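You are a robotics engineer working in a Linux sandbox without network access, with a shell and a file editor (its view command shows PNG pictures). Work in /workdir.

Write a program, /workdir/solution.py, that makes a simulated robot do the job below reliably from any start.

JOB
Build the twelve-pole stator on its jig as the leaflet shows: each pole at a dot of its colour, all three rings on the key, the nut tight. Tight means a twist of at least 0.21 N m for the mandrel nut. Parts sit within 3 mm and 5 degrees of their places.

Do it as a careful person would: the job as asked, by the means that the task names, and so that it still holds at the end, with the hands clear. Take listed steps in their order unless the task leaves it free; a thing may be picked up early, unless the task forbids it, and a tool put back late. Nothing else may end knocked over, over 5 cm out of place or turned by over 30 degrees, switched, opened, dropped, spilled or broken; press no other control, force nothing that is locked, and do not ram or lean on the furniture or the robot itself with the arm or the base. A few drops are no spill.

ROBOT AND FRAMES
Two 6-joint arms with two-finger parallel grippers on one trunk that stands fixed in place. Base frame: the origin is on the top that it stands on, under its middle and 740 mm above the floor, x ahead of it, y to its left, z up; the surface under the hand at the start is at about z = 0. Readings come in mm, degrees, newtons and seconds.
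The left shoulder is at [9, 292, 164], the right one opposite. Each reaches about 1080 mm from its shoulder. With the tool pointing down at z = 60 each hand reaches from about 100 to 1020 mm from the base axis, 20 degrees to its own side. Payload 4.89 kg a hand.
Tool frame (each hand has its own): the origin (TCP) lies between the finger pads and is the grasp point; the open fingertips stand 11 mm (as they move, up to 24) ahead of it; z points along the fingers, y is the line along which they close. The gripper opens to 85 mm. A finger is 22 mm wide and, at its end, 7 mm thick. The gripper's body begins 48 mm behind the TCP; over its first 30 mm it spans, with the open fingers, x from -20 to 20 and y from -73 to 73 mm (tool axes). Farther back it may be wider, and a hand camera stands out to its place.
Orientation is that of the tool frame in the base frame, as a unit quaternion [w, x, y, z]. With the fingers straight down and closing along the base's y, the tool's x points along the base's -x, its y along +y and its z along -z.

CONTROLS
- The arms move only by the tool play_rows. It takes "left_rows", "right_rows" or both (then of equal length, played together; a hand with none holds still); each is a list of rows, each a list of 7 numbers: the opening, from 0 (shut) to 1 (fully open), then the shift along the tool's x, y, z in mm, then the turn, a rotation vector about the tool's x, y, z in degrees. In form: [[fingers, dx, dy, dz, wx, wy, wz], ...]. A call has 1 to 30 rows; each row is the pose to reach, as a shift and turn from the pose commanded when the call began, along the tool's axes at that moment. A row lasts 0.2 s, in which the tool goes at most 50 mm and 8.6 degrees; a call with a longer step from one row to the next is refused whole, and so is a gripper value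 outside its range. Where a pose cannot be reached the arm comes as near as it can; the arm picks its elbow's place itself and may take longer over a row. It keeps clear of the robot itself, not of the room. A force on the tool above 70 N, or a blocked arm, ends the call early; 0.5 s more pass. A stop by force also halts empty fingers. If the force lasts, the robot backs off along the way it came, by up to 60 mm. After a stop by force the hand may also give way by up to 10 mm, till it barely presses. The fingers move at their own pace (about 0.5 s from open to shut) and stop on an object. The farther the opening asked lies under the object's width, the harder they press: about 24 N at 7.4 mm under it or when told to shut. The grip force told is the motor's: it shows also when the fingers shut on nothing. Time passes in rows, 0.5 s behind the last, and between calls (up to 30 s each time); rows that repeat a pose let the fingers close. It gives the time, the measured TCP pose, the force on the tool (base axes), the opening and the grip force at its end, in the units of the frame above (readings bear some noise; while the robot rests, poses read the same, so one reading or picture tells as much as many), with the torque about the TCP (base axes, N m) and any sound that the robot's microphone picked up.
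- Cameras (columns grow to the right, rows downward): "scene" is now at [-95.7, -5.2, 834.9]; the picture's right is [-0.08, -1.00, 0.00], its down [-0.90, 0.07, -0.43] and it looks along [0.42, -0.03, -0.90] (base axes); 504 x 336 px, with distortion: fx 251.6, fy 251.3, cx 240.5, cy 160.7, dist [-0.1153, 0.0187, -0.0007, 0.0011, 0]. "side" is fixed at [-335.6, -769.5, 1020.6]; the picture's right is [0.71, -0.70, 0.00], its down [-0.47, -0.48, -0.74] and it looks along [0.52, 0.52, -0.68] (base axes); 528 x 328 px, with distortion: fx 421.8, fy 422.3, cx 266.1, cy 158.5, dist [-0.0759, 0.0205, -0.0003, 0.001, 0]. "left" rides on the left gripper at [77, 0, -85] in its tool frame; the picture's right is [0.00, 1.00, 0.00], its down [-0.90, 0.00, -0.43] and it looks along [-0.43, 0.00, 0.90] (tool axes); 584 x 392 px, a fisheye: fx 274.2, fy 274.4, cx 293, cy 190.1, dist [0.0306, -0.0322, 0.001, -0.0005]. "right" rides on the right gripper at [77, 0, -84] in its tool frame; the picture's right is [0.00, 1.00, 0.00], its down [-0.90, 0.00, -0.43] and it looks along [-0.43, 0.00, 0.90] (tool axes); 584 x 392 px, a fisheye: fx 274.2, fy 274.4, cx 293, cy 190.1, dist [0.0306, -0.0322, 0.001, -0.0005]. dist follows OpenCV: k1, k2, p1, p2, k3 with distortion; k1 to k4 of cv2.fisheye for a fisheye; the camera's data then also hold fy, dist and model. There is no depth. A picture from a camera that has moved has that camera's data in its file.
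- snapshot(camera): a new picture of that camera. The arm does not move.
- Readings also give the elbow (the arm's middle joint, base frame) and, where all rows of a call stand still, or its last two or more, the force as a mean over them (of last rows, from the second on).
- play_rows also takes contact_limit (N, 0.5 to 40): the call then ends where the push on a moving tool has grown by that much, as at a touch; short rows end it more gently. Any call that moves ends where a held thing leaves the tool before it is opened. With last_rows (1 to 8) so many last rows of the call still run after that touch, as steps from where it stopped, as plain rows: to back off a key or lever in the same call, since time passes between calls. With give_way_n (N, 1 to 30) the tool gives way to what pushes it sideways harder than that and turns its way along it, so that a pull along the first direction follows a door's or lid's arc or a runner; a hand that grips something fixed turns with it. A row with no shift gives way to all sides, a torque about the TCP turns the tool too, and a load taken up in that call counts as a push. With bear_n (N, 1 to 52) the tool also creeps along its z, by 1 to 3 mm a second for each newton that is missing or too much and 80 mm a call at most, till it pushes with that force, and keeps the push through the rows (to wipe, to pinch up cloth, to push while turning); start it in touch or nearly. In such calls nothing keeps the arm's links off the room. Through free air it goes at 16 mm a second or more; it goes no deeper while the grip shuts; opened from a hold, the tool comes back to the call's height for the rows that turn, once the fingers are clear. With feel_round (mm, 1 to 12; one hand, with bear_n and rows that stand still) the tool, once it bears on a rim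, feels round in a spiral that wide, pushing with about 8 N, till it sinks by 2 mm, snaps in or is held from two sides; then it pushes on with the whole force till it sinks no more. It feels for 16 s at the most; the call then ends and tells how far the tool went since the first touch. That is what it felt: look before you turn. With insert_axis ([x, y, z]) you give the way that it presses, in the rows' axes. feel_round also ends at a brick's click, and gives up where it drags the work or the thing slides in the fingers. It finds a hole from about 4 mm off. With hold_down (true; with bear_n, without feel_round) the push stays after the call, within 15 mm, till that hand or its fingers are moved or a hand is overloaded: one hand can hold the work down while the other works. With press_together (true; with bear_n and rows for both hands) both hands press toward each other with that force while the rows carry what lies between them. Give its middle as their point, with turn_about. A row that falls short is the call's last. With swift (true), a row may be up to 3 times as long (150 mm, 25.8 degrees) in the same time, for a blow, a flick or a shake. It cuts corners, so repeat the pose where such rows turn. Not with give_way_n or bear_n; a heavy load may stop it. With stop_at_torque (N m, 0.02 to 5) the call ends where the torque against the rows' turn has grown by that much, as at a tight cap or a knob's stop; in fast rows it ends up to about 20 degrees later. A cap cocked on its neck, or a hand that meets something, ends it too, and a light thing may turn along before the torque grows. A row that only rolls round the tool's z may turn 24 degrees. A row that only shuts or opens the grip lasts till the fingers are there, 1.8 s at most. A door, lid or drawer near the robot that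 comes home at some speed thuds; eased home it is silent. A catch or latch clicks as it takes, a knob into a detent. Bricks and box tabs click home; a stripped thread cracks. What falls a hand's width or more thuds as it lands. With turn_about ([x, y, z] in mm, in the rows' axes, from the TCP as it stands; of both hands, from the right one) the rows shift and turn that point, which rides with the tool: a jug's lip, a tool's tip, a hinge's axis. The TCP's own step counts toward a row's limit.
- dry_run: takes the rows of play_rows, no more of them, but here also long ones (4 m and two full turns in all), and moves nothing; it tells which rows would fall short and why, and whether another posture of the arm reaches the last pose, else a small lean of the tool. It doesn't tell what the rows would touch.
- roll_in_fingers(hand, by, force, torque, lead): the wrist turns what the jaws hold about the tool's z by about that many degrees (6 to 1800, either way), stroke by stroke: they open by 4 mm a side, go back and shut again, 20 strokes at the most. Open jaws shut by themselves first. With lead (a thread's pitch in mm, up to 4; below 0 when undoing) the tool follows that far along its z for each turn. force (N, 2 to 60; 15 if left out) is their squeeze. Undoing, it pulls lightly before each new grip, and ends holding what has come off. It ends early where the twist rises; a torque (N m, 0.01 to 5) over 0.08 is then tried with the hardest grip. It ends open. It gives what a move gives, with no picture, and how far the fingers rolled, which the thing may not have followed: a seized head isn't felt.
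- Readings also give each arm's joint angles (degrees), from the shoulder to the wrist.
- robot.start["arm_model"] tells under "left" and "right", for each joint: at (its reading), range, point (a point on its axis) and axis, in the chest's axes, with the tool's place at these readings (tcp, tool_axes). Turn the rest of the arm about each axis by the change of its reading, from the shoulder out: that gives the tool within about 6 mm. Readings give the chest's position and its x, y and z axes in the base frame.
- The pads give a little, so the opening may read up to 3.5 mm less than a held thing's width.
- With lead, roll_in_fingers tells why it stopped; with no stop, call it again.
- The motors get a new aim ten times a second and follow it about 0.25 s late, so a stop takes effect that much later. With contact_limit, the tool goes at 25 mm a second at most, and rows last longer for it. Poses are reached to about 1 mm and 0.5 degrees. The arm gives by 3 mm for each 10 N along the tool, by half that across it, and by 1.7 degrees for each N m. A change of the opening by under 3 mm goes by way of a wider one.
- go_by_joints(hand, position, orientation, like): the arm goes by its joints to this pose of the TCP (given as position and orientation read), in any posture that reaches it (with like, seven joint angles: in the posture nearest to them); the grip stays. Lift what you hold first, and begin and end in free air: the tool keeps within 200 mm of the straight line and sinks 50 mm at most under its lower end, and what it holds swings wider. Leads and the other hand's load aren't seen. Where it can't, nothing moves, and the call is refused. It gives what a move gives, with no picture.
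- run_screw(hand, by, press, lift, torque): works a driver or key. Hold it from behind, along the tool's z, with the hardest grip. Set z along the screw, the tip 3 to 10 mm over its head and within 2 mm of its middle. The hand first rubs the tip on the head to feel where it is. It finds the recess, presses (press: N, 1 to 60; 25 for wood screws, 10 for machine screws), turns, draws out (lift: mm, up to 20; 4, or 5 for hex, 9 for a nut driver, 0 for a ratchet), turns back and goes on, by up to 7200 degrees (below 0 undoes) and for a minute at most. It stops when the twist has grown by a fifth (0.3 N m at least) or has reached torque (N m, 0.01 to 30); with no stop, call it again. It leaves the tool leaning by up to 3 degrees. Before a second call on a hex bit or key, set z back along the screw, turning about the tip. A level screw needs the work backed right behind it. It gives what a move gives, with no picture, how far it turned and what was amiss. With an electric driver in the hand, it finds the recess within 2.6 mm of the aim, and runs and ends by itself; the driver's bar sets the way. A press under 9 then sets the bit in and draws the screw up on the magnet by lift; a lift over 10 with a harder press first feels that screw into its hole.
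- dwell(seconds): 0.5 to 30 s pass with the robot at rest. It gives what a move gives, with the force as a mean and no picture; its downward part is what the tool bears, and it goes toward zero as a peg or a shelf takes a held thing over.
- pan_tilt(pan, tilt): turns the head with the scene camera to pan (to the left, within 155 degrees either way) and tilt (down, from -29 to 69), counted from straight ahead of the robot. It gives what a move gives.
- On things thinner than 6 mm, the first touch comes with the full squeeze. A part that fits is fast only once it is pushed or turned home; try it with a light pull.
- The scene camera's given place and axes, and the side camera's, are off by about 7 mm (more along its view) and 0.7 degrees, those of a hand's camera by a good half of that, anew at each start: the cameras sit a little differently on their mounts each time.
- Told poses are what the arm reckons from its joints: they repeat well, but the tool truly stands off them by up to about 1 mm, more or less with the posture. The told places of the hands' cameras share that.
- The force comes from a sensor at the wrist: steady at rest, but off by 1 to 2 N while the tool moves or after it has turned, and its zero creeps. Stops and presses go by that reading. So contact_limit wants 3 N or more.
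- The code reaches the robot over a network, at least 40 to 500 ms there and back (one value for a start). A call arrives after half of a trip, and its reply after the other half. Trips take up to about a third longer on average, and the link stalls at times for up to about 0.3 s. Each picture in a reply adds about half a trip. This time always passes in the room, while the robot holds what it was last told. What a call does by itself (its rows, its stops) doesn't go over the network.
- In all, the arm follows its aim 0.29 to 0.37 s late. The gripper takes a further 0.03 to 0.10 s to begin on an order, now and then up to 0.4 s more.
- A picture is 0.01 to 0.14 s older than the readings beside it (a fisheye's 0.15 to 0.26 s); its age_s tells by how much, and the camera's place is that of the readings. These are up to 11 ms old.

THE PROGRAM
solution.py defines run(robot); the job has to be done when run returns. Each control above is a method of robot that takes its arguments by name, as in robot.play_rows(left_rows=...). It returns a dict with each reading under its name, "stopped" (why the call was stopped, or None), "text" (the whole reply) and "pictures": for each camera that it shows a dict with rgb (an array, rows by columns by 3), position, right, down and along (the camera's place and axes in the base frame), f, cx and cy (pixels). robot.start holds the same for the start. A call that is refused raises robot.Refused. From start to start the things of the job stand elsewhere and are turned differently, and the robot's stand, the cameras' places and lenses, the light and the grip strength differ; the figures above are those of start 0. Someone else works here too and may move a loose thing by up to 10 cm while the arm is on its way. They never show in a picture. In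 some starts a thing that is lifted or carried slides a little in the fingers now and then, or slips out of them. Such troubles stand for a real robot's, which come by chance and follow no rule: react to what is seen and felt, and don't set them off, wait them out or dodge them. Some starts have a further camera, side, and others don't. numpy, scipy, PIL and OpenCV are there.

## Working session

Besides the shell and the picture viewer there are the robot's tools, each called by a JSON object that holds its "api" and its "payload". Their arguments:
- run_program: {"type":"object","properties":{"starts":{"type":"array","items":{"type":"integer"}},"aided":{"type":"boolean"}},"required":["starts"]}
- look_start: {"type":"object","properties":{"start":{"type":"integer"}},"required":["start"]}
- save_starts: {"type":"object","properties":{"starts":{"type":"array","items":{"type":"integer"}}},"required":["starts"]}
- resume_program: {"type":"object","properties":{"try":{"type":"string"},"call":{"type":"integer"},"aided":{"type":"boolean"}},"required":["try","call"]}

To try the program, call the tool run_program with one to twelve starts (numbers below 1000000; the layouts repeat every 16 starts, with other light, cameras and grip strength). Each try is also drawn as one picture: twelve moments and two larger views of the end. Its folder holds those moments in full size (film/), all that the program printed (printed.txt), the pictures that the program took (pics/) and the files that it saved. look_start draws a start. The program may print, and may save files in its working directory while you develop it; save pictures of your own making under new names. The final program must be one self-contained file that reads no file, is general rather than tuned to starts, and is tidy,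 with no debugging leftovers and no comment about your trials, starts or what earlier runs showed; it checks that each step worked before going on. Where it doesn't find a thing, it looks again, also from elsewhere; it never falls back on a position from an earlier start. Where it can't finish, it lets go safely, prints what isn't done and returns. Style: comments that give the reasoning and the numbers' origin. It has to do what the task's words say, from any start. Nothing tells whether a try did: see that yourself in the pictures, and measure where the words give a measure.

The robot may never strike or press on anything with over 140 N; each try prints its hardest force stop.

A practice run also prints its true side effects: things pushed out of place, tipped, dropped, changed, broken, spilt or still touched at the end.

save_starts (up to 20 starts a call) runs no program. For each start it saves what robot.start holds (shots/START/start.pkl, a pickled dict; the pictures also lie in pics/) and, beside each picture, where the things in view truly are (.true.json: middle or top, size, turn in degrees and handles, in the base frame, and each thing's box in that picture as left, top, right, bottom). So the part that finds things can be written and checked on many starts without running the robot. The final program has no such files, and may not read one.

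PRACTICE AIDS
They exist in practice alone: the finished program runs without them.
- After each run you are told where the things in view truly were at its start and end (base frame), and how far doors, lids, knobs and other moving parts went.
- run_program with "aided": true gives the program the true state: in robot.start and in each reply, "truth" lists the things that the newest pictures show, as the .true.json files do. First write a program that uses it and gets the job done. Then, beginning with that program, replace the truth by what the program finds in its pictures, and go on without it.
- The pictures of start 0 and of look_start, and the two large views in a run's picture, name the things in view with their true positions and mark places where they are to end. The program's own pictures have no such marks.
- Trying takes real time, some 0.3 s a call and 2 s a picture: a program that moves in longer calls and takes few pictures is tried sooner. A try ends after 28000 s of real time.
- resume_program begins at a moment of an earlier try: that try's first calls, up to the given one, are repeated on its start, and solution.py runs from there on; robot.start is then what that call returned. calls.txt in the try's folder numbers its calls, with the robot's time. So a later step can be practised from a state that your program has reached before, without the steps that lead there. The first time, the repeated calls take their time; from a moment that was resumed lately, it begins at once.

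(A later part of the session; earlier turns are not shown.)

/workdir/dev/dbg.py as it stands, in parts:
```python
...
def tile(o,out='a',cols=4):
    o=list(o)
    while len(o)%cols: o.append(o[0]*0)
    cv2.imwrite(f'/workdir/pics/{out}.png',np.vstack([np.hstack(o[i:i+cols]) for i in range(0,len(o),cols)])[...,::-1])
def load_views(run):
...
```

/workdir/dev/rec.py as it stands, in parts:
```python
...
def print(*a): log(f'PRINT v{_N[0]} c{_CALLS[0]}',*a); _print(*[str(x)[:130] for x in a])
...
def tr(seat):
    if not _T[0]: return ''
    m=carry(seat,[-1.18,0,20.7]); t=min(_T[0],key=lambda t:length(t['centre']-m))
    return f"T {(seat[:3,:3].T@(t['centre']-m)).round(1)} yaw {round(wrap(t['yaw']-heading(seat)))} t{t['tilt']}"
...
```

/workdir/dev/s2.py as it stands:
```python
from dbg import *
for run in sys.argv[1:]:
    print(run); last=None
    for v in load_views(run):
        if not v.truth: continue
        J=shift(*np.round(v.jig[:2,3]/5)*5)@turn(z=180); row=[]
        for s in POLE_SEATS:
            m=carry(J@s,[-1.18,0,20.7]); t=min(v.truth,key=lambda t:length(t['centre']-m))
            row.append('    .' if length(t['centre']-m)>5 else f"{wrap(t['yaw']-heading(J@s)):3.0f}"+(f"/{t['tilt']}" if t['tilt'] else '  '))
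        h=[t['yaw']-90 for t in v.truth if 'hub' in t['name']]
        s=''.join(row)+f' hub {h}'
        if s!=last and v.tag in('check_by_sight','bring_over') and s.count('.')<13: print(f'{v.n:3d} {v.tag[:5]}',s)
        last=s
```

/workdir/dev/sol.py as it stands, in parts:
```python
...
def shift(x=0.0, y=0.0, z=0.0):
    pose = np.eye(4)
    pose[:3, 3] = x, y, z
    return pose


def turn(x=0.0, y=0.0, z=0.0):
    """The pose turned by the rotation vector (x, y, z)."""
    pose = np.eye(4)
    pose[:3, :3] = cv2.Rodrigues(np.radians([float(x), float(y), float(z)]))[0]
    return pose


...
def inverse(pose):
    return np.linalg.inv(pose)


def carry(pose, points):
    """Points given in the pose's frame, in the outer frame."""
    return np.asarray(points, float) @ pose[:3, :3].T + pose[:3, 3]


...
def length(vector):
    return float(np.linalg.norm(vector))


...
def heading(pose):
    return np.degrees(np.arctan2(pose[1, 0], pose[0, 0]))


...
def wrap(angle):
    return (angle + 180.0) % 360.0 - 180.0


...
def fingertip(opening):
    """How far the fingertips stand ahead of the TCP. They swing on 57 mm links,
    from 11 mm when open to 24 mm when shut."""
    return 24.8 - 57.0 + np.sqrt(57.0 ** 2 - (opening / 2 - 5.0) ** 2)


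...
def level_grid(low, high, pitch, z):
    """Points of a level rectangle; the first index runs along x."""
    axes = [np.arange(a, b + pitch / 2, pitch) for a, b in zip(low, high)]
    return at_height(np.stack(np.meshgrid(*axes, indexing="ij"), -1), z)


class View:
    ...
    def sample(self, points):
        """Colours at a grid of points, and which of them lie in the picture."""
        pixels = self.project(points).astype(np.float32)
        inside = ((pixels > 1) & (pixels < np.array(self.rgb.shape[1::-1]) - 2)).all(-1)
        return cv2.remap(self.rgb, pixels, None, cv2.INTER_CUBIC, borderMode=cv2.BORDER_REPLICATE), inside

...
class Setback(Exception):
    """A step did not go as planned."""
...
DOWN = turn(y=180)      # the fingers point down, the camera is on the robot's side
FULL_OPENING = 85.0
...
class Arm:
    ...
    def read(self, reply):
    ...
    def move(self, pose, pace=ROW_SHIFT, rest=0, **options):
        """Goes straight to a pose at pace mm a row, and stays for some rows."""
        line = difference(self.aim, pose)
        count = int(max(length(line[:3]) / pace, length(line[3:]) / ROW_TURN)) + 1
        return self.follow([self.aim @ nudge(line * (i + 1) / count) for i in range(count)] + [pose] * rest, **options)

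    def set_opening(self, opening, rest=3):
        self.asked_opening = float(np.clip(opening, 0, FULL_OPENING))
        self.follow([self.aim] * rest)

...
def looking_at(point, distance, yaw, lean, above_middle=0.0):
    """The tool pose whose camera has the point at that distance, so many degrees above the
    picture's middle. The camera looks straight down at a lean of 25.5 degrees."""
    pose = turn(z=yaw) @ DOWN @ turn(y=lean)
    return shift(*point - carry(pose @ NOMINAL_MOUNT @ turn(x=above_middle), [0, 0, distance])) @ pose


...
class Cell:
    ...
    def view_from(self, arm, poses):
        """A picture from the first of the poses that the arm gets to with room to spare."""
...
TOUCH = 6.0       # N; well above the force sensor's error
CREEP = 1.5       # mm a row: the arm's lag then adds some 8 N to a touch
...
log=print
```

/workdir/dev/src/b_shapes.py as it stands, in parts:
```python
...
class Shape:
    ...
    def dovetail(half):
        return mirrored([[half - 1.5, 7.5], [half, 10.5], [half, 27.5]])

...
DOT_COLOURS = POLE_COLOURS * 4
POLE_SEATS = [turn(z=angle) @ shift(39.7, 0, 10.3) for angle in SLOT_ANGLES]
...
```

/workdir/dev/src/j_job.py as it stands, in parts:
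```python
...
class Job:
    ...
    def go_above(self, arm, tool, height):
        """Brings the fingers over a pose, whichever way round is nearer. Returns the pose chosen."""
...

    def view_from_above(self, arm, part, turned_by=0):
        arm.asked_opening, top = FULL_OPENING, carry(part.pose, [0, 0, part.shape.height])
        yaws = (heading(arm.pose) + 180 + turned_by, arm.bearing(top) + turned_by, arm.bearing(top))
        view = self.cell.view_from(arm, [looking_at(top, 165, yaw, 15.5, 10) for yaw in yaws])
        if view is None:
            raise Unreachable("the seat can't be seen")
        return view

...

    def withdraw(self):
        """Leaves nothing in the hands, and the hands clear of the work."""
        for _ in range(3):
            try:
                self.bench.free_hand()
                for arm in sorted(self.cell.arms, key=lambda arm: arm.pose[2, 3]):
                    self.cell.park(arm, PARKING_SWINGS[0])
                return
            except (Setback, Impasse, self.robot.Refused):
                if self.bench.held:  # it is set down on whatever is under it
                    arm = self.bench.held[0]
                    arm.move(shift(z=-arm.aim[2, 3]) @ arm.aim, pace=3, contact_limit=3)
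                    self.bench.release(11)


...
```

```bash
cd /workdir/runs && tail -32 016_start9/log.txt | cut -c1-220; grep -c . 016_start11/log.txt; grep "pinch\|turned\|PRINT\|roll\|set down" 016_start11/log.txt | cut -c1-150; tail -5 016_start11/log.txt
```

```text
  grasp c454 [-0.   -0.07 56.96] slant 0 0 20.8 31.6 True
  held 0.2 [ 0.1  0.  -0.1  0.  -0.3 -0.2] [1.51 0.67 0.73]
  trueheld v67 [ 0.92  0.12 -1.17] yaw 0 tilt 0 20.8
  dots 4 [-0.11 -0.22]
  lower False 42.3 [-0.36  0.14 -0.02  0.11 -0.04  0.09] [ 0.02 -0.13 -0.91] 20.8
  lower False 24.3 [-0.07 -0.15  0.18  0.11 -0.04  0.09] [ 0.42 -0.35 -0.02] 20.8
  lower False 20.7 [ 0.13 -0.   -0.3   0.11 -0.04  0.09] [ 0.07  0.1  -0.71] 20.8
  press 0.1 [-1.49  1.43  8.64]
  sight yell [0.1 0.  0.3] [1.08 0.56 0.77] T [ 0.1 -0.2  0. ] yaw 0 t0 68
  sight yell [0.1 0.  0.3] [1.08 0.56 0.77] T [ 0.1 -0.2  0. ] yaw 0 t0 68
  sight red [-0.1  0.2  2.1] [0.9  0.54 0.9 ] T [ 0.1 -0.8  0. ] yaw 1 t0 68
INSPECT v71 c481 cpu114 left yellow [415.26 126.7   24.08] -166 0 true yellow pole [417.0, 127.0, 25.0] y-165.0 t0
  grasp c491 [ 0.    0.3  57.06] slant 0 0 20.8 31.6 True
PRINT v72 c494 yellow: stopped in row 1 (left hand): the held thing left the tool
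stock 10 yell 397,168 t30 m0.3; blue 310,179 t0 m0.3; blue 305,-203 t1 m1.1; blue 269,-325 t1 m0.4; yell 123,-254 t0 m0.4; blue 66,-284 t1 m0.5; flan 159,220 t2 m1.1; star 449,-108 t1 m1.6; nut 427,-370 t3 m1.4; term 476
INSPECT v76 c509 cpu124 left yellow [ 123.13 -254.66   19.73] 11 0 true yellow pole [122.0, -255.0, 21.0] y11.0 t0
  grasp c519 [ 0.    0.14 57.06] slant 0 0 20.8 31.6 True
  held 0.6 [-0.2 -0.3  0.  -0.7  0.3 -0.5] [1.23 0.59 0.74]
  trueheld v77 [-0.34  0.13 -1.26] yaw 1 tilt 0 20.8
  dots 5 [ 0.2  -0.01]
  lower False 42.3 [-0.39  0.09 -0.02  0.    0.    0.03] [ 0.27 -0.36 -0.42] 20.8
  lower False 24.3 [-0.24  0.23  0.08  0.    0.    0.03] [ 0.21 -0.15 -0.74] 20.8
  lower False 20.6 [-0.04  0.23  0.2   0.    0.    0.03] [-0.03 -0.11 -0.8 ] 20.8
  press -0.1 [-1.67  1.54  7.93]
  sight yell [ 0.5 -0.   0.1] [1.33 0.64 0.97] T [ 0.6 -0.2  0. ] yaw 1 t0 78
  sight yell [ 0.5 -0.   0.1] [1.33 0.64 0.97] T [ 0.6 -0.2  0. ] yaw 1 t0 78
  sight red [-0.   0.8  1. ] [1.17 0.57 0.9 ] T [ 1.2 -0.1 -0.4] yaw 0 t0 78
INSPECT v81 c544 cpu132 left yellow [398.38 165.77  12.49] -150 90 true yellow pole [400.0, 166.0, 13.0] y-150.0 t90
  grasp c556 [-1.2  24.17 23.85] slant 60 33 30.1 41.0 False
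PRINT v82 c557 Stopped: there is no place to set a part down.
PRINT v82 c566 Not built in: 1 x yellow pole, 4 x blue pole, 1 x flange, 1 x star ring, 1 x terminal ring, 1 x nut
END cpu 152
276
  pinch 2.0 [-0.47 -0.43  0.25] T [-0.6 -0.2  0.1] yaw 3 t2
  turned 2.0 [-1.38  0.72  0.37] T [ 0.1 -1.4  0.1] yaw 0 t2
  pinch 2.0 [-0.3   1.17  0.35] T [-0.7 -0.5  0.1] yaw -4 t0
  turned 2.0 [-0.7   1.    0.03] T [-0.2  1.4  0.1] yaw 0 t0
  pinch 2.0 [-1.85  0.65  0.31] T [-0.4  0.5  0.1] yaw -3 t1
  turned 2.0 [-2.35  0.79  0.43] T [-0.2  1.4  0.1] yaw 0 t1
  pinch 2.0 [-0.41  1.32  0.43] T [-0.4  0.5  0.1] yaw -2 t0
  turned 2.0 [-0.86  2.76  0.24] T [-0.2  1.4  0.1] yaw 0 t0
  pinch 2.0 [ 2.34 -1.67 -0.03] T [ 1.3  0.1 -0.5] yaw -6 t2
  turned 2.0 [ 4.25 -0.78 -0.21] T [0.8 2.  0.5] yaw 0 t1
  pinch 2.0 [1.91 0.01 0.23] T [-0.4  0.8  0.1] yaw -3 t1
  turned 2.0 [ 2.69  0.36 -0.2 ] T [-0.1  1.7  0.1] yaw 0 t0
  pinch 2.0 [1.86 1.2  0.34] T [-0.4  0.8  0.1] yaw -2 t1
  turned 2.0 [ 1.78  2.5  -0.12] T [-0.1  1.7  0.1] yaw 0 t1
  pinch 2.0 [1.19 1.74 0.18] T [-0.4  0.8  0.1] yaw -2 t1
  turned 2.0 [ 1.55  2.71 -0.44] T [-0.1  1.7  0.1] yaw 0 t1
  set down c676 [455.44 -73.75   4.93]
PRINT v98 c717 blue: the seat can't be seen
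PRINT v105 c740 blue: no grip on it is in reach
  pinch 2.4 [-4.39 -1.98  0.08] T [0.2 0.3 1.1] yaw -6 t2
  turned 2.0 [-4.97 -2.28  0.13] T [0.7 2.2 1.1] yaw 0 t2
  pinch 2.0 [-3.78  2.15  1.13] T [0.  0.3 0.1] yaw -5 t1
  turned 2.0 [-3.02  1.94  1.18] T [0.8 1.5 0.1] yaw 0 t2
  pinch 2.0 [-2.38  1.62  0.38] T [0.8 1.5 0.1] yaw -3 t1
  turned 2.0 [-3.08 -0.05  0.03] T [0.5 2.5 0.1] yaw 0 t1
  pinch 2.4 [-5.42 -1.31  0.88] T [0.2 0.3 0.1] yaw -6 t1
  turned 2.0 [-5.12 -2.33  0.6 ] T [0.7 2.2 0.1] yaw 1 t1
  pinch 3.2 [-1.78  1.95  0.83] T [0.4 1.2 0.1] yaw -3 t1
  turned 3.2 [-1.88  2.47  0.27] T [-0.3  1.9  0.1] yaw 2 t1
  roll [274.3 -30.4 114.8] fingers rolled: 900.0|strokes: 6
  roll [274.5 -30.2 110.8] fingers rolled: 900.0|strokes: 7
  roll [273.6 -30.6 109. ] fingers rolled: 419.0|strokes: 7|stopped: the twist at the wrist rose to the torque asked for
PRINT v131 c975 The stator is built and its nut is tight.
  roll [273.6 -30.6 109. ] fingers rolled: 419.0|strokes: 7|stopped: the twist at the wrist rose to the torque asked for
  press 0.8 [-1.67 -1.74 10.15]
  sight nut [ 0.5  0.3 -0. ] [0.79 0.71 1.  ] T [  1.1  -0.5 -20.2] yaw -90 t0 130
PRINT v131 c975 The stator is built and its nut is tight.
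END cpu 192
```

```bash
cd /workdir/dev && sed -i "s/ and v.tag in('check_by_sight','bring_over') and s.count('.')<13/ and s.count('.')<13 and (v.tag in('check_by_sight','bring_over') or run<'016')/" s2.py && for r in 012_start9 012_start3 012_start7 015_start1 015_start12 016_start9; do python3 s2.py $r | grep "/\|start" | head -6; done; sed -n 395,412p ../runs/016_start0/calls.txt | cut -c1-200; grep -n -B12 -A3 "t0 59" ../runs/016_start0/log.txt | grep "lower\|press\|HEARD"; grep -c HEARD ../runs/016*/log.txt
```

```text
012_start9
 36 check     .    .    .  0/1    .    .    .    .    .    .    .    . hub [0.0]
 54 check  -1/9    .    .  0/1    .    .  0/7    .    .  0      .    . hub [0.0]
 59 check  -1/5  0      .  0      .    .  1/3    .    . -1      .    . hub [0.0]
 83 check  -1/4 -1/4    . -1/4 -1/3    .  0/3  0/3    .  0/5  1/4 -0   hub [0.0]
107 check   0    0    0/1 -2/1 -2   -4   -1   -2    0/2  2/2  3   -0   hub [1.0]
012_start3
 36 check  -1/7    .    .    .    .    . -1      .    .    .    .    . hub [-1.0]
 44 check   1/5    .    .    .    .    . -2      .    .  0      .    . hub [1.0]
 53 check   0/4    .    .  0      .    . -1      .    .  1      .    . hub [0.0]
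 58 check  -1/4    .    .  0      .    . -1      .    .  2    1      . hub [-1.0]
 98 check  -2    0   -1/1  0/1  2    1   -1    0    1/1  1/1  1   -0   hub [-1.0]
012_start7
015_start1
 40 check  -1      .    .    .    .    .    .    .    .  0/6    .    . hub [0.0]
 45 check  -1      .    .  0      .    .    .    .    .  1/3    .    . hub [0.0]
015_start12
 98 check  -1   -2    0/1 -2/2  0    0    0    0    1/1 -1/1  0   -0   hub [0.0]
016_start9
395 700.4 s play_rows
396 702.2 s play_rows
397 702.4 s dry_run
398 702.6 s dry_run
399 705.2 s play_rows
400 706.2 s go_by_joints
401 709.6 s play_rows
402 711.1 s play_rows
403 711.4 s dry_run
404 714.4 s play_rows
405 714.6 s snapshot
406 715.5 s dry_run
407 720.2 s play_rows
408 720.4 s dry_run
409 725.3 s play_rows
410 725.5 s dry_run
411 727.5 s play_rows
412 727.6 s snapshot
80-  lower False 42.9 [ 0.14  0.4   0.16 -0.   -0.    0.02] [ 0.1   0.   -0.23] 20.8
81-  lower False 24.9 [-0.07 -0.1  -0.14 -0.   -0.    0.02] [-0.22  0.16 -1.09] 20.8
82-  lower False 21.4 [ 0.28 -0.1  -0.26 -0.   -0.    0.02] [ 0.13 -0.16 -0.7 ] 20.8
83-  press -0.1 [-1.3  -1.58  8.35]
../runs/016_start0/log.txt:0
../runs/016_start11/log.txt:0
../runs/016_start9/log.txt:0
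```

```bash
cd /workdir/dev && cat > s3.py <<'E'
from dbg import *
def samples(runs):
    for run in runs:
        for v in load_views(run):
            if not v.truth or v.tag!='check_by_sight': continue
            J=shift(*np.round(v.jig[:2,3]/5)*5)@turn(z=180)
            for i,s in enumerate(POLE_SEATS):
                m=carry(J@s,[-1.18,0,20.7]); t=min(v.truth,key=lambda t:length(t['centre']-m))
                if length(t['centre']-m)<5 and t['tilt']<3:
                    P=v.jig@s; e=v.camera[:3,3]-carry(P,[0,0,41])
                    yield run,v,i,P,wrap(t['yaw']-heading(J@s)),np.degrees(np.arctan2(length(e[:2]),e[2]))
A=np.arange(-11,11.1,.5)
def sharp(view,pose,mode):
    grid=level_grid((-8,-9),(13.5,9),.4,39.5); out=[]
    for a in A:
        rgb=view.sample(carry(pose@shift(-13)@turn(z=a)@shift(13),grid))[0]
        L=np.log(rgb.clip(0)+15)
        if mode=='chroma': L=L-L.mean(-1,keepdims=True)
        if mode=='lin': L=rgb/100
        L=cv2.GaussianBlur(L,(0,0),.8)
        b=np.diff(L[2:38,7:-7].mean(0),axis=0); f=np.diff(L[35:].mean(1),axis=0)
        out.append([(b**2).sum(),(f**2).sum()])
    return np.array(out)
if __name__=='__main__':
  S=list(samples(sys.argv[1:])); print(len(S))
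  for mode in('log','chroma','lin'):
    R=[]
    for run,v,i,P,y,ob in S:
        s=sharp(v,P,mode); R.append([ob,y,A[s[:,0].argmax()]-y,A[s[:,1].argmax()]-y,A[s.sum(1).argmax()]-y,A[np.log(s).sum(1).argmax()]-y])
    R=np.array(R)
    for lo,hi in((0,5),(5,12),(12,20),(20,40)):
        r=R[(R[:,0]>=lo)&(R[:,0]<hi)]; print(mode,lo,len(r),'mean',r[:,2:].mean(0),'sd',r[:,2:].std(0),'max',np.abs(r[:,2:]).max(0))
E
OMP_NUM_THREADS=1 python3 s3.py 016_start0 016_start11 016_start9
```

```text
461
log 0 52 mean [0.56 0.71 2.24 1.29] sd [10.49  4.06  9.4   7.08] max [12. 14. 12. 12.]
log 5 108 mean [-2.2  -0.55 -0.63 -0.95] sd [9.52 3.22 6.83 5.14] max [15.  12.  12.5 12.5]
log 12 144 mean [-0.23 -0.09  0.38  0.14] sd [8.54 3.23 5.99 4.03] max [14.5 14.  13.5 11. ]
log 20 157 mean [-0.16  0.24 -0.54 -0.6 ] sd [9.2  0.89 6.58 4.66] max [16.   3.5 15.5 13.5]
chroma 0 52 mean [0.29 0.27 0.45 0.5 ] sd [8.05 1.   6.45 3.67] max [12.   2.5 12.   8. ]
chroma 5 108 mean [-1.01  0.4  -0.67 -0.16] sd [9.02 2.21 5.29 4.1 ] max [14. 13. 13. 13.]
chroma 12 144 mean [-0.41  0.19 -0.   -0.18] sd [6.79 1.98 3.44 2.51] max [13. 10. 13.  9.]
chroma 20 157 mean [0.31 0.38 0.42 0.44] sd [7.51 1.11 2.84 3.19] max [13.   5.  10.5 10.5]
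lin 0 52 mean [ 0.16  0.22 -0.78 -0.37] sd [9.3  1.5  7.57 5.16] max [12.   4.  11.5 11. ]
lin 5 108 mean [-0.2  -0.53  0.15  0.18] sd [8.14 3.47 5.36 4.38] max [12.5 15.  15.  12. ]
lin 12 144 mean [ 0.46 -0.03  0.79  0.26] sd [7.48 3.75 5.76 4.22] max [14. 14. 13. 11.]
lin 20 157 mean [0.   0.4  0.32 0.07] sd [8.51 1.3  6.49 4.83] max [16.   4.5 16.  15.5]
```

```bash
cd /workdir/dev && cat > s4.py <<'E'
from s3 import *
W={'red':(1,-2,1),'yellow':(-1,2,-1),'blue':(-1,0,1)}
def chan(rgb,name,mode):
    L=np.log(rgb.clip(0)+15)
    if mode=='tint': return (L@W[name]).clip(0)[...,None]
    if mode=='tintlin': return (rgb@W[name]).clip(0)[...,None]/100
    if mode=='tintsqrt': return (np.sqrt(rgb.clip(0))@W[name]).clip(0)[...,None]/100
    if mode=='tintcap': 
        t=(rgb@W[name]).clip(0); return (t/np.percentile(t,80)).clip(0,1)[...,None]
    if mode=='chromalin': return (rgb-rgb.mean(-1,keepdims=True))/100
def sharp(view,pose,name,mode):
    grid=level_grid((-7,-10),(13.5,10),.4,39.5); out=[]
    for a in A:
        L=chan(view.sample(carry(pose@shift(-13)@turn(z=a)@shift(13),grid))[0],name,mode)
        L=ndimage.gaussian_filter(L,(.8,.8,0))
        b=np.diff(L[0:34,10:-10].mean(0),axis=0); f=np.diff(L[32:].mean(1),axis=0)
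        out.append([(b**2).sum(),(f**2).sum()])
    return np.array(out)
if __name__=='__main__':
  S=list(samples(sys.argv[1:])); print(len(S))
  for mode in('tint','tintlin','tintsqrt','tintcap','chromalin'):
    R=[]
    for run,v,i,P,y,ob in S:
        s=sharp(v,P,DOT_COLOURS[i],mode); R.append([ob,y,A[s[:,0].argmax()]-y,A[s[:,1].argmax()]-y,A[s.sum(1).argmax()]-y,A[np.log(s).sum(1).argmax()]-y])
    R=np.array(R)
    for lo,hi in((0,5),(5,12),(12,20),(20,40)):
        r=R[(R[:,0]>=lo)&(R[:,0]<hi)]; print(mode,lo,len(r),'mean',r[:,2:].mean(0),'sd',r[:,2:].std(0),'max',np.abs(r[:,2:]).max(0))
E
OMP_NUM_THREADS=1 python3 s4.py 016_start0 016_start11 016_start9
```

```text
461
tint 0 52 mean [-0.    0.2   0.05  0.11] sd [1.55 0.64 0.61 0.59] max [7.5 1.5 1.5 1.5]
tint 5 108 mean [0.69 0.71 0.62 0.66] sd [2.51 1.57 1.24 1.59] max [ 9.  13.   7.5 13. ]
tint 12 144 mean [0.06 0.5  0.35 0.42] sd [1.33 1.4  0.88 0.9 ] max [5.5 9.  4.  3.5]
tint 20 157 mean [0.48 0.7  0.58 0.61] sd [1.71 1.05 0.98 0.99] max [7.5 5.  5.  5. ]
tintlin 0 52 mean [0.11 0.18 0.1  0.05] sd [0.76 0.69 0.63 0.61] max [1.5 1.5 1.5 1.5]
tintlin 5 108 mean [0.53 0.84 0.73 0.79] sd [1.35 1.54 1.18 1.46] max [ 6.  13.   8.5 12.5]
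tintlin 12 144 mean [0.   0.37 0.29 0.43] sd [1.6  2.35 1.13 1.5 ] max [ 6.5 15.   5.   9. ]
tintlin 20 157 mean [0.14 0.48 0.48 0.49] sd [1.12 1.12 0.94 1.03] max [8.  4.5 5.5 5.5]
tintsqrt 0 52 mean [0.1  0.22 0.07 0.07] sd [0.8  0.64 0.6  0.6 ] max [2.  1.5 1.5 1.5]
tintsqrt 5 108 mean [0.5  0.75 0.67 0.72] sd [1.64 1.51 1.01 1.46] max [ 6.5 13.   7.  13. ]
tintsqrt 12 144 mean [0.04 0.54 0.3  0.4 ] sd [1.21 1.49 0.92 1.29] max [5. 9. 4. 9.]
tintsqrt 20 157 mean [0.32 0.62 0.54 0.56] sd [1.17 1.08 0.98 0.98] max [6.  5.  5.5 5.5]
tintcap 0 52 mean [ 0.11  0.06 -0.03 -0.01] sd [0.88 0.78 0.66 0.66] max [2.5 2.  1.5 1.5]
tintcap 5 108 mean [0.54 0.75 0.6  0.69] sd [1.45 1.5  1.14 1.3 ] max [ 6.5 13.   8.  11. ]
tintcap 12 144 mean [-0.06  0.52  0.18  0.37] sd [1.61 1.3  1.12 1.15] max [7. 5. 6. 6.]
tintcap 20 157 mean [0.1  0.42 0.32 0.33] sd [1.22 1.08 0.96 0.96] max [8.  5.  6.5 5.5]
chromalin 0 52 mean [0.78 0.29 0.34 0.48] sd [4.05 0.74 0.94 0.77] max [12.   2.   3.5  3. ]
chromalin 5 108 mean [1.21 0.82 0.79 0.78] sd [6.53 1.59 2.52 1.95] max [12.  13.  11.5 13. ]
chromalin 12 144 mean [0.03 0.24 0.24 0.2 ] sd [4.71 2.38 2.84 2.43] max [13.  10.5 13.  10. ]
chromalin 20 157 mean [-0.25  0.49  0.31  0.33] sd [4.73 1.3  1.86 1.72] max [14.   5.   8.5  6.5]
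```

```bash
cd /workdir/dev && cat > s5.py <<'E'
from s4 import *
S=list(samples(sys.argv[1:])); o=[]; D={}
for run,v,i,P,y,ob in S:
    s=sharp(v,P,DOT_COLOURS[i],'tintsqrt'); e=A[s.sum(1).argmax()]-y; D.setdefault((run,v.n),[]).append(e)
    if abs(e)>2.6:
        g=level_grid((-20,-20),(20,20),40/249,39.5)[::-1,::-1]
        im=v.sample(carry(P@shift(-13)@turn(z=y)@shift(13),g))[0]; im=(255*(np.clip(im,0,255)/255)**.7).astype(np.uint8); cv2.putText(im,f'{run[9:]} v{v.n} p{i} y{y:.0f} e{e:.1f} ob{ob:.0f}',(3,14),0,.45,(0,255,255),1); o.append(im)
print({k[0][9:]+':'+str(k[1]):round(float(np.mean(e)),1) for k,e in D.items() if len(e)>4})
print(len(o)); tile(o[:15],cols=5)
E
OMP_NUM_THREADS=1 python3 s5.py 016_start0 016_start11 016_start9
```

```text
{'0:54': -0.4, '0:64': 0.2, '0:74': -0.0, '0:82': -0.8, '0:87': 0.1, '0:93': 0.3, '0:94': 0.2, '0:95': 0.5, '0:96': 0.9, '0:101': 0.8, '0:102': 0.8, '0:107': 0.9, '0:112': 0.6, '0:117': 0.6, '0:122': 1.3, '0:127': 0.6, '11:51': -0.0, '11:56': 0.1, '11:66': 0.2, '11:67': -0.4, '11:72': -0.0, '11:77': 0.2, '11:78': 0.3, '11:79': 0.3, '11:80': 0.6, '11:85': 0.2, '11:86': 0.6, '11:87': 0.6, '11:88': 0.7, '11:89': 0.6, '11:97': 0.7, '11:105': 0.9, '11:107': 0.8, '11:108': 0.8, '11:109': 0.6, '11:110': 0.7, '11:115': 0.6, '11:120': 0.9, '11:125': 0.5, '11:130': 0.5, '9:63': -0.4, '9:68': -0.6, '9:78': -0.1}
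6
```

View /workdir/pics/a.png

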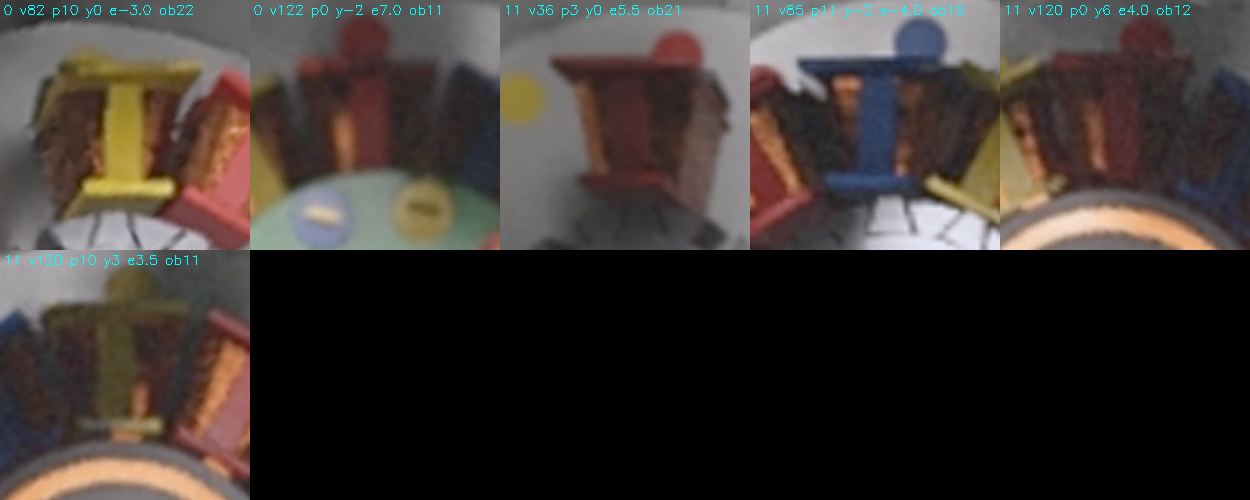

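```bash
cd /workdir/dev && cat > s6.py <<'E'
from s3 import *
W={'red':(1,-2,1),'yellow':(-1,2,-1),'blue':(-1,0,1)}
def tints(view,pose,name):
    grid=level_grid((-7,-10),(13.5,10),.4,39.5)
    return np.array([ndimage.gaussian_filter((np.sqrt(view.sample(carry(pose@shift(-13)@turn(z=a)@shift(13),grid))[0].clip(0))@W[name]).clip(0),.8) for a in A])
def sc(T,mode):
    b=np.diff(T[:,:34,10:-10],axis=2).swapaxes(1,2); f=np.diff(T[:,32:],axis=1)
    def one(g):
        if 'sqrt' in mode: g=np.sign(g)*np.sqrt(abs(g))
        m=np.median(g,2) if 'med' in mode else g.mean(2)
        return (np.abs(m)**(4 if '4' in mode else 3 if '3' in mode else 2)).sum(1)
    if 'rise' in mode: f=f.clip(0)
    return one(b)*(2 if 'B' in mode else 1)+one(f)
S=list(samples(sys.argv[1:])); TT=[tints(v,P,DOT_COLOURS[i]) for run,v,i,P,y,ob in S]; Y=np.array([s[4] for s in S]); ob=np.array([s[5] for s in S])
for mode in('mean','meanB','med','medB','sqrt','sqrt4','sqrt4B','rise','sqrtrise4','mean3B'):
    e=np.array([A[sc(T,mode).argmax()] for T in TT])-Y; print(mode,e.mean().round(2),e.std().round(2),np.sort(abs(e))[-8:], e[ob<20].std().round(2))
E
OMP_NUM_THREADS=1 python3 s6.py 016_start0 016_start11 016_start9
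```

```text
mean 0.44 0.95 [2.5 2.5 3.  3.5 4.  4.  5.5 7. ] 0.94
meanB 0.38 0.94 [2.5 3.  3.  3.5 3.5 4.5 5.5 6. ] 0.92
med 0.39 1.29 [3.5 4.  4.  4.  4.  4.  4.5 7.5] 1.29
medB 0.45 1.43 [4.5 4.5 5.  5.  5.5 6.5 7.  7.5] 1.47
sqrt 0.52 1.05 [3.  3.  3.5 3.5 3.5 5.  5.5 7.5] 1.03
sqrt4 0.38 0.97 [3.  3.5 3.5 3.5 4.5 4.5 4.5 5.5] 0.96
sqrt4B 0.3 0.95 [3.  3.  3.  3.5 3.5 4.5 4.5 6. ] 0.92
rise 0.39 0.93 [2.5 3.  3.  3.5 3.5 4.  4.5 6. ] 0.93
sqrtrise4 0.33 0.9 [3.  3.  3.5 3.5 3.5 4.5 4.5 5.5] 0.9
mean3B 0.29 0.93 [3.  3.  3.5 3.5 3.5 4.5 5.  5.5] 0.92
```

```bash
cd /workdir/dev && cat > s7.py <<'E'
from s3 import *
W={'red':(1,-2,1),'yellow':(-1,2,-1),'blue':(-1,0,1)}
R={}
for run in sys.argv[1:]:
    for v in load_views(run):
        if not v.truth or v.tag!='check_by_sight': continue
        J=shift(*np.round(v.jig[:2,3]/5)*5)@turn(z=180)
        for i,s in enumerate(POLE_SEATS):
            m=carry(J@s,[-1.18,0,20.7]); t=min(v.truth,key=lambda t:length(t['centre']-m)); P=v.jig@s; e=v.camera[:3,3]-carry(P,[0,0,41])
            if np.degrees(np.arctan2(length(e[:2]),e[2]))>18: continue
            there=length(t['centre']-m)<5; y=wrap(t['yaw']-heading(J@s))*there
            c=np.sqrt(v.sample(carry(P@shift(-13)@turn(z=y)@shift(13),level_grid((-6,-1.5),(6,1.5),.5,36.5)))[0].clip(1))
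            R.setdefault((DOT_COLOURS[i],there),[]).append(np.median(c@W[DOT_COLOURS[i]]/c.mean(-1)))
for k,r in sorted(R.items()): print(k,len(r),np.percentile(r,[0,5,50,95,100]))
E
OMP_NUM_THREADS=1 python3 s7.py 016_start0 016_start11 016_start9; grep -h -B1 "sight \(term\|nut\|star\|flan\|hub\)" ../runs/016*/log.txt | cut -c1-40 | paste - - - 
```

```text
('blue', False) 69 [-0.05 -0.02  0.    0.02  0.05]
('blue', True) 64 [0.1  0.15 0.22 0.39 0.41]
('red', False) 14 [0.01 0.01 0.02 0.02 0.03]
('red', True) 124 [0.14 0.18 0.36 0.52 0.74]
('yellow', False) 39 [-0.03 -0.03 -0.02 -0.02  0.02]
('yellow', True) 101 [0.05 0.08 0.23 0.38 0.4 ]
  press 0.0 [-1.48 -1.5   8.23]	  sight hub [-0.1 -0.3  0.1] [2.06 0.55 	--
  press -0.3 [-1.89 -1.09  9.18]	  sight flan [ 0.1 -0.   0. ] [1.58 0.93	--
  press -0.1 [-1.21 -1.76  8.56]	  sight star [ 0.2 -0.3 -0. ] [1.92 0.82	--
  press 0.8 [-2.11 -2.25 10.56]	  sight term [ 0.2 -0.   0.1] [1.18 0.66	--
  press 1.4 [-2.02 -2.42 10.54]	  sight nut [ 0.5  0.6 -0. ] [1.04 0.76 	--
  press -0.3 [-1.22  0.91  6.  ]	  sight hub [0.5 0.1 0. ] [2.27 0.69 1. 	--
  press -0.2 [-1.39  0.71  7.72]	  sight flan [ 0.3  0.  -0. ] [1.48 0.88	--
  press -0.5 [-1.05 -0.62  7.16]	  sight star [ 0.3 -0.1 -0.6] [1.7  0.79	--
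  press 0.5 [-1.57 -1.58 10.56]	  sight term [-0.1  0.1 -0.2] [1.19 0.64	--
  press 0.8 [-1.67 -1.74 10.15]	  sight nut [ 0.5  0.3 -0. ] [0.79 0.71 	--
  press -0.4 [-1.38  1.06  7.5 ]	  sight hub [0.2 0.2 0.1] [1.86 0.53 1. 	
```

```bash
cd /workdir/dev && python3 - <<'E'
import re
p='src/j_job.py'; s=open(p).read()
a=s.index("    def view_from_above("); b=s.index("    def withdraw(")
s=s[:a]+'''    def views_from_above(self, arm):
        """Views straight down on the mandrel, each with the hand's shadow on another side."""
        arm.asked_opening, top = FULL_OPENING, carry(arm.jig, [0, 0, POLES_TOP])
        now = heading(arm.pose) + 180
        for yaw in (0, 80, -80, 160):
            view = self.cell.view_from(arm, [looking_at(top, 165, now + yaw, 15.5, 10)])
            if view:
                yield view

    def check_by_sight(self, arm, part):
        for view in self.views_from_above(arm):
            if shows_in_seat(part, view):
                return
        raise Setback("it doesn't show in its seat")

    def true_up(self, arm):
        """A dovetail's play lets a pole twist by 6 degrees, more than the job allows. This squares any that has."""
        for _ in range(8 if self.poles else 0):
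            views = []
            for view, allowed in zip(self.views_from_above(arm), (2.2, 2.7)):  # a view tells a twist to about a degree
                views.append(view)
                twists = [twist_of(name, arm.jig @ seat, views) for name, seat in self.poles]
                log('  twists', view.n, twists, [tr(arm.jig @ seat).split('yaw')[-1] for _, seat in self.poles] if max(map(abs, twists)) > allowed else '')
                worst = int(np.abs(twists).argmax())
                if abs(twists[worst]) < allowed:
                    return
            if views:
                self.square(arm, arm.jig @ self.poles[worst][1], twists[worst])

    def square(self, arm, seat, twist):
        """Takes a twisted pole by the top of its outer flange and turns it back about its dovetail."""
        arm.asked_opening = 9.0
        pose = twisted(seat, twist)
        pinch = shift(9.6, 0, 37.5 + fingertip(2)) @ turn(z=90) @ DOWN  # a millimetre above the bobbin's bridge
        tool = self.go_above(arm, pose @ pinch, 12)
        if not arm.move(tool, pace=CREEP, rest=2, contact_limit=TOUCH):
            arm.set_opening(0)
            log('  pinch', arm.opening, arm.force, tr(seat))
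            arm.move(seat @ inverse(pose) @ tool, pace=1, rest=2)
            log('  turned', arm.opening, arm.force, tr(seat))
            arm.set_opening(9.0)
        arm.move(shift(z=12) @ arm.aim, pace=6)

'''+s[b:]
open(p,'w').write(s)
E
```

```text
(no output)
```

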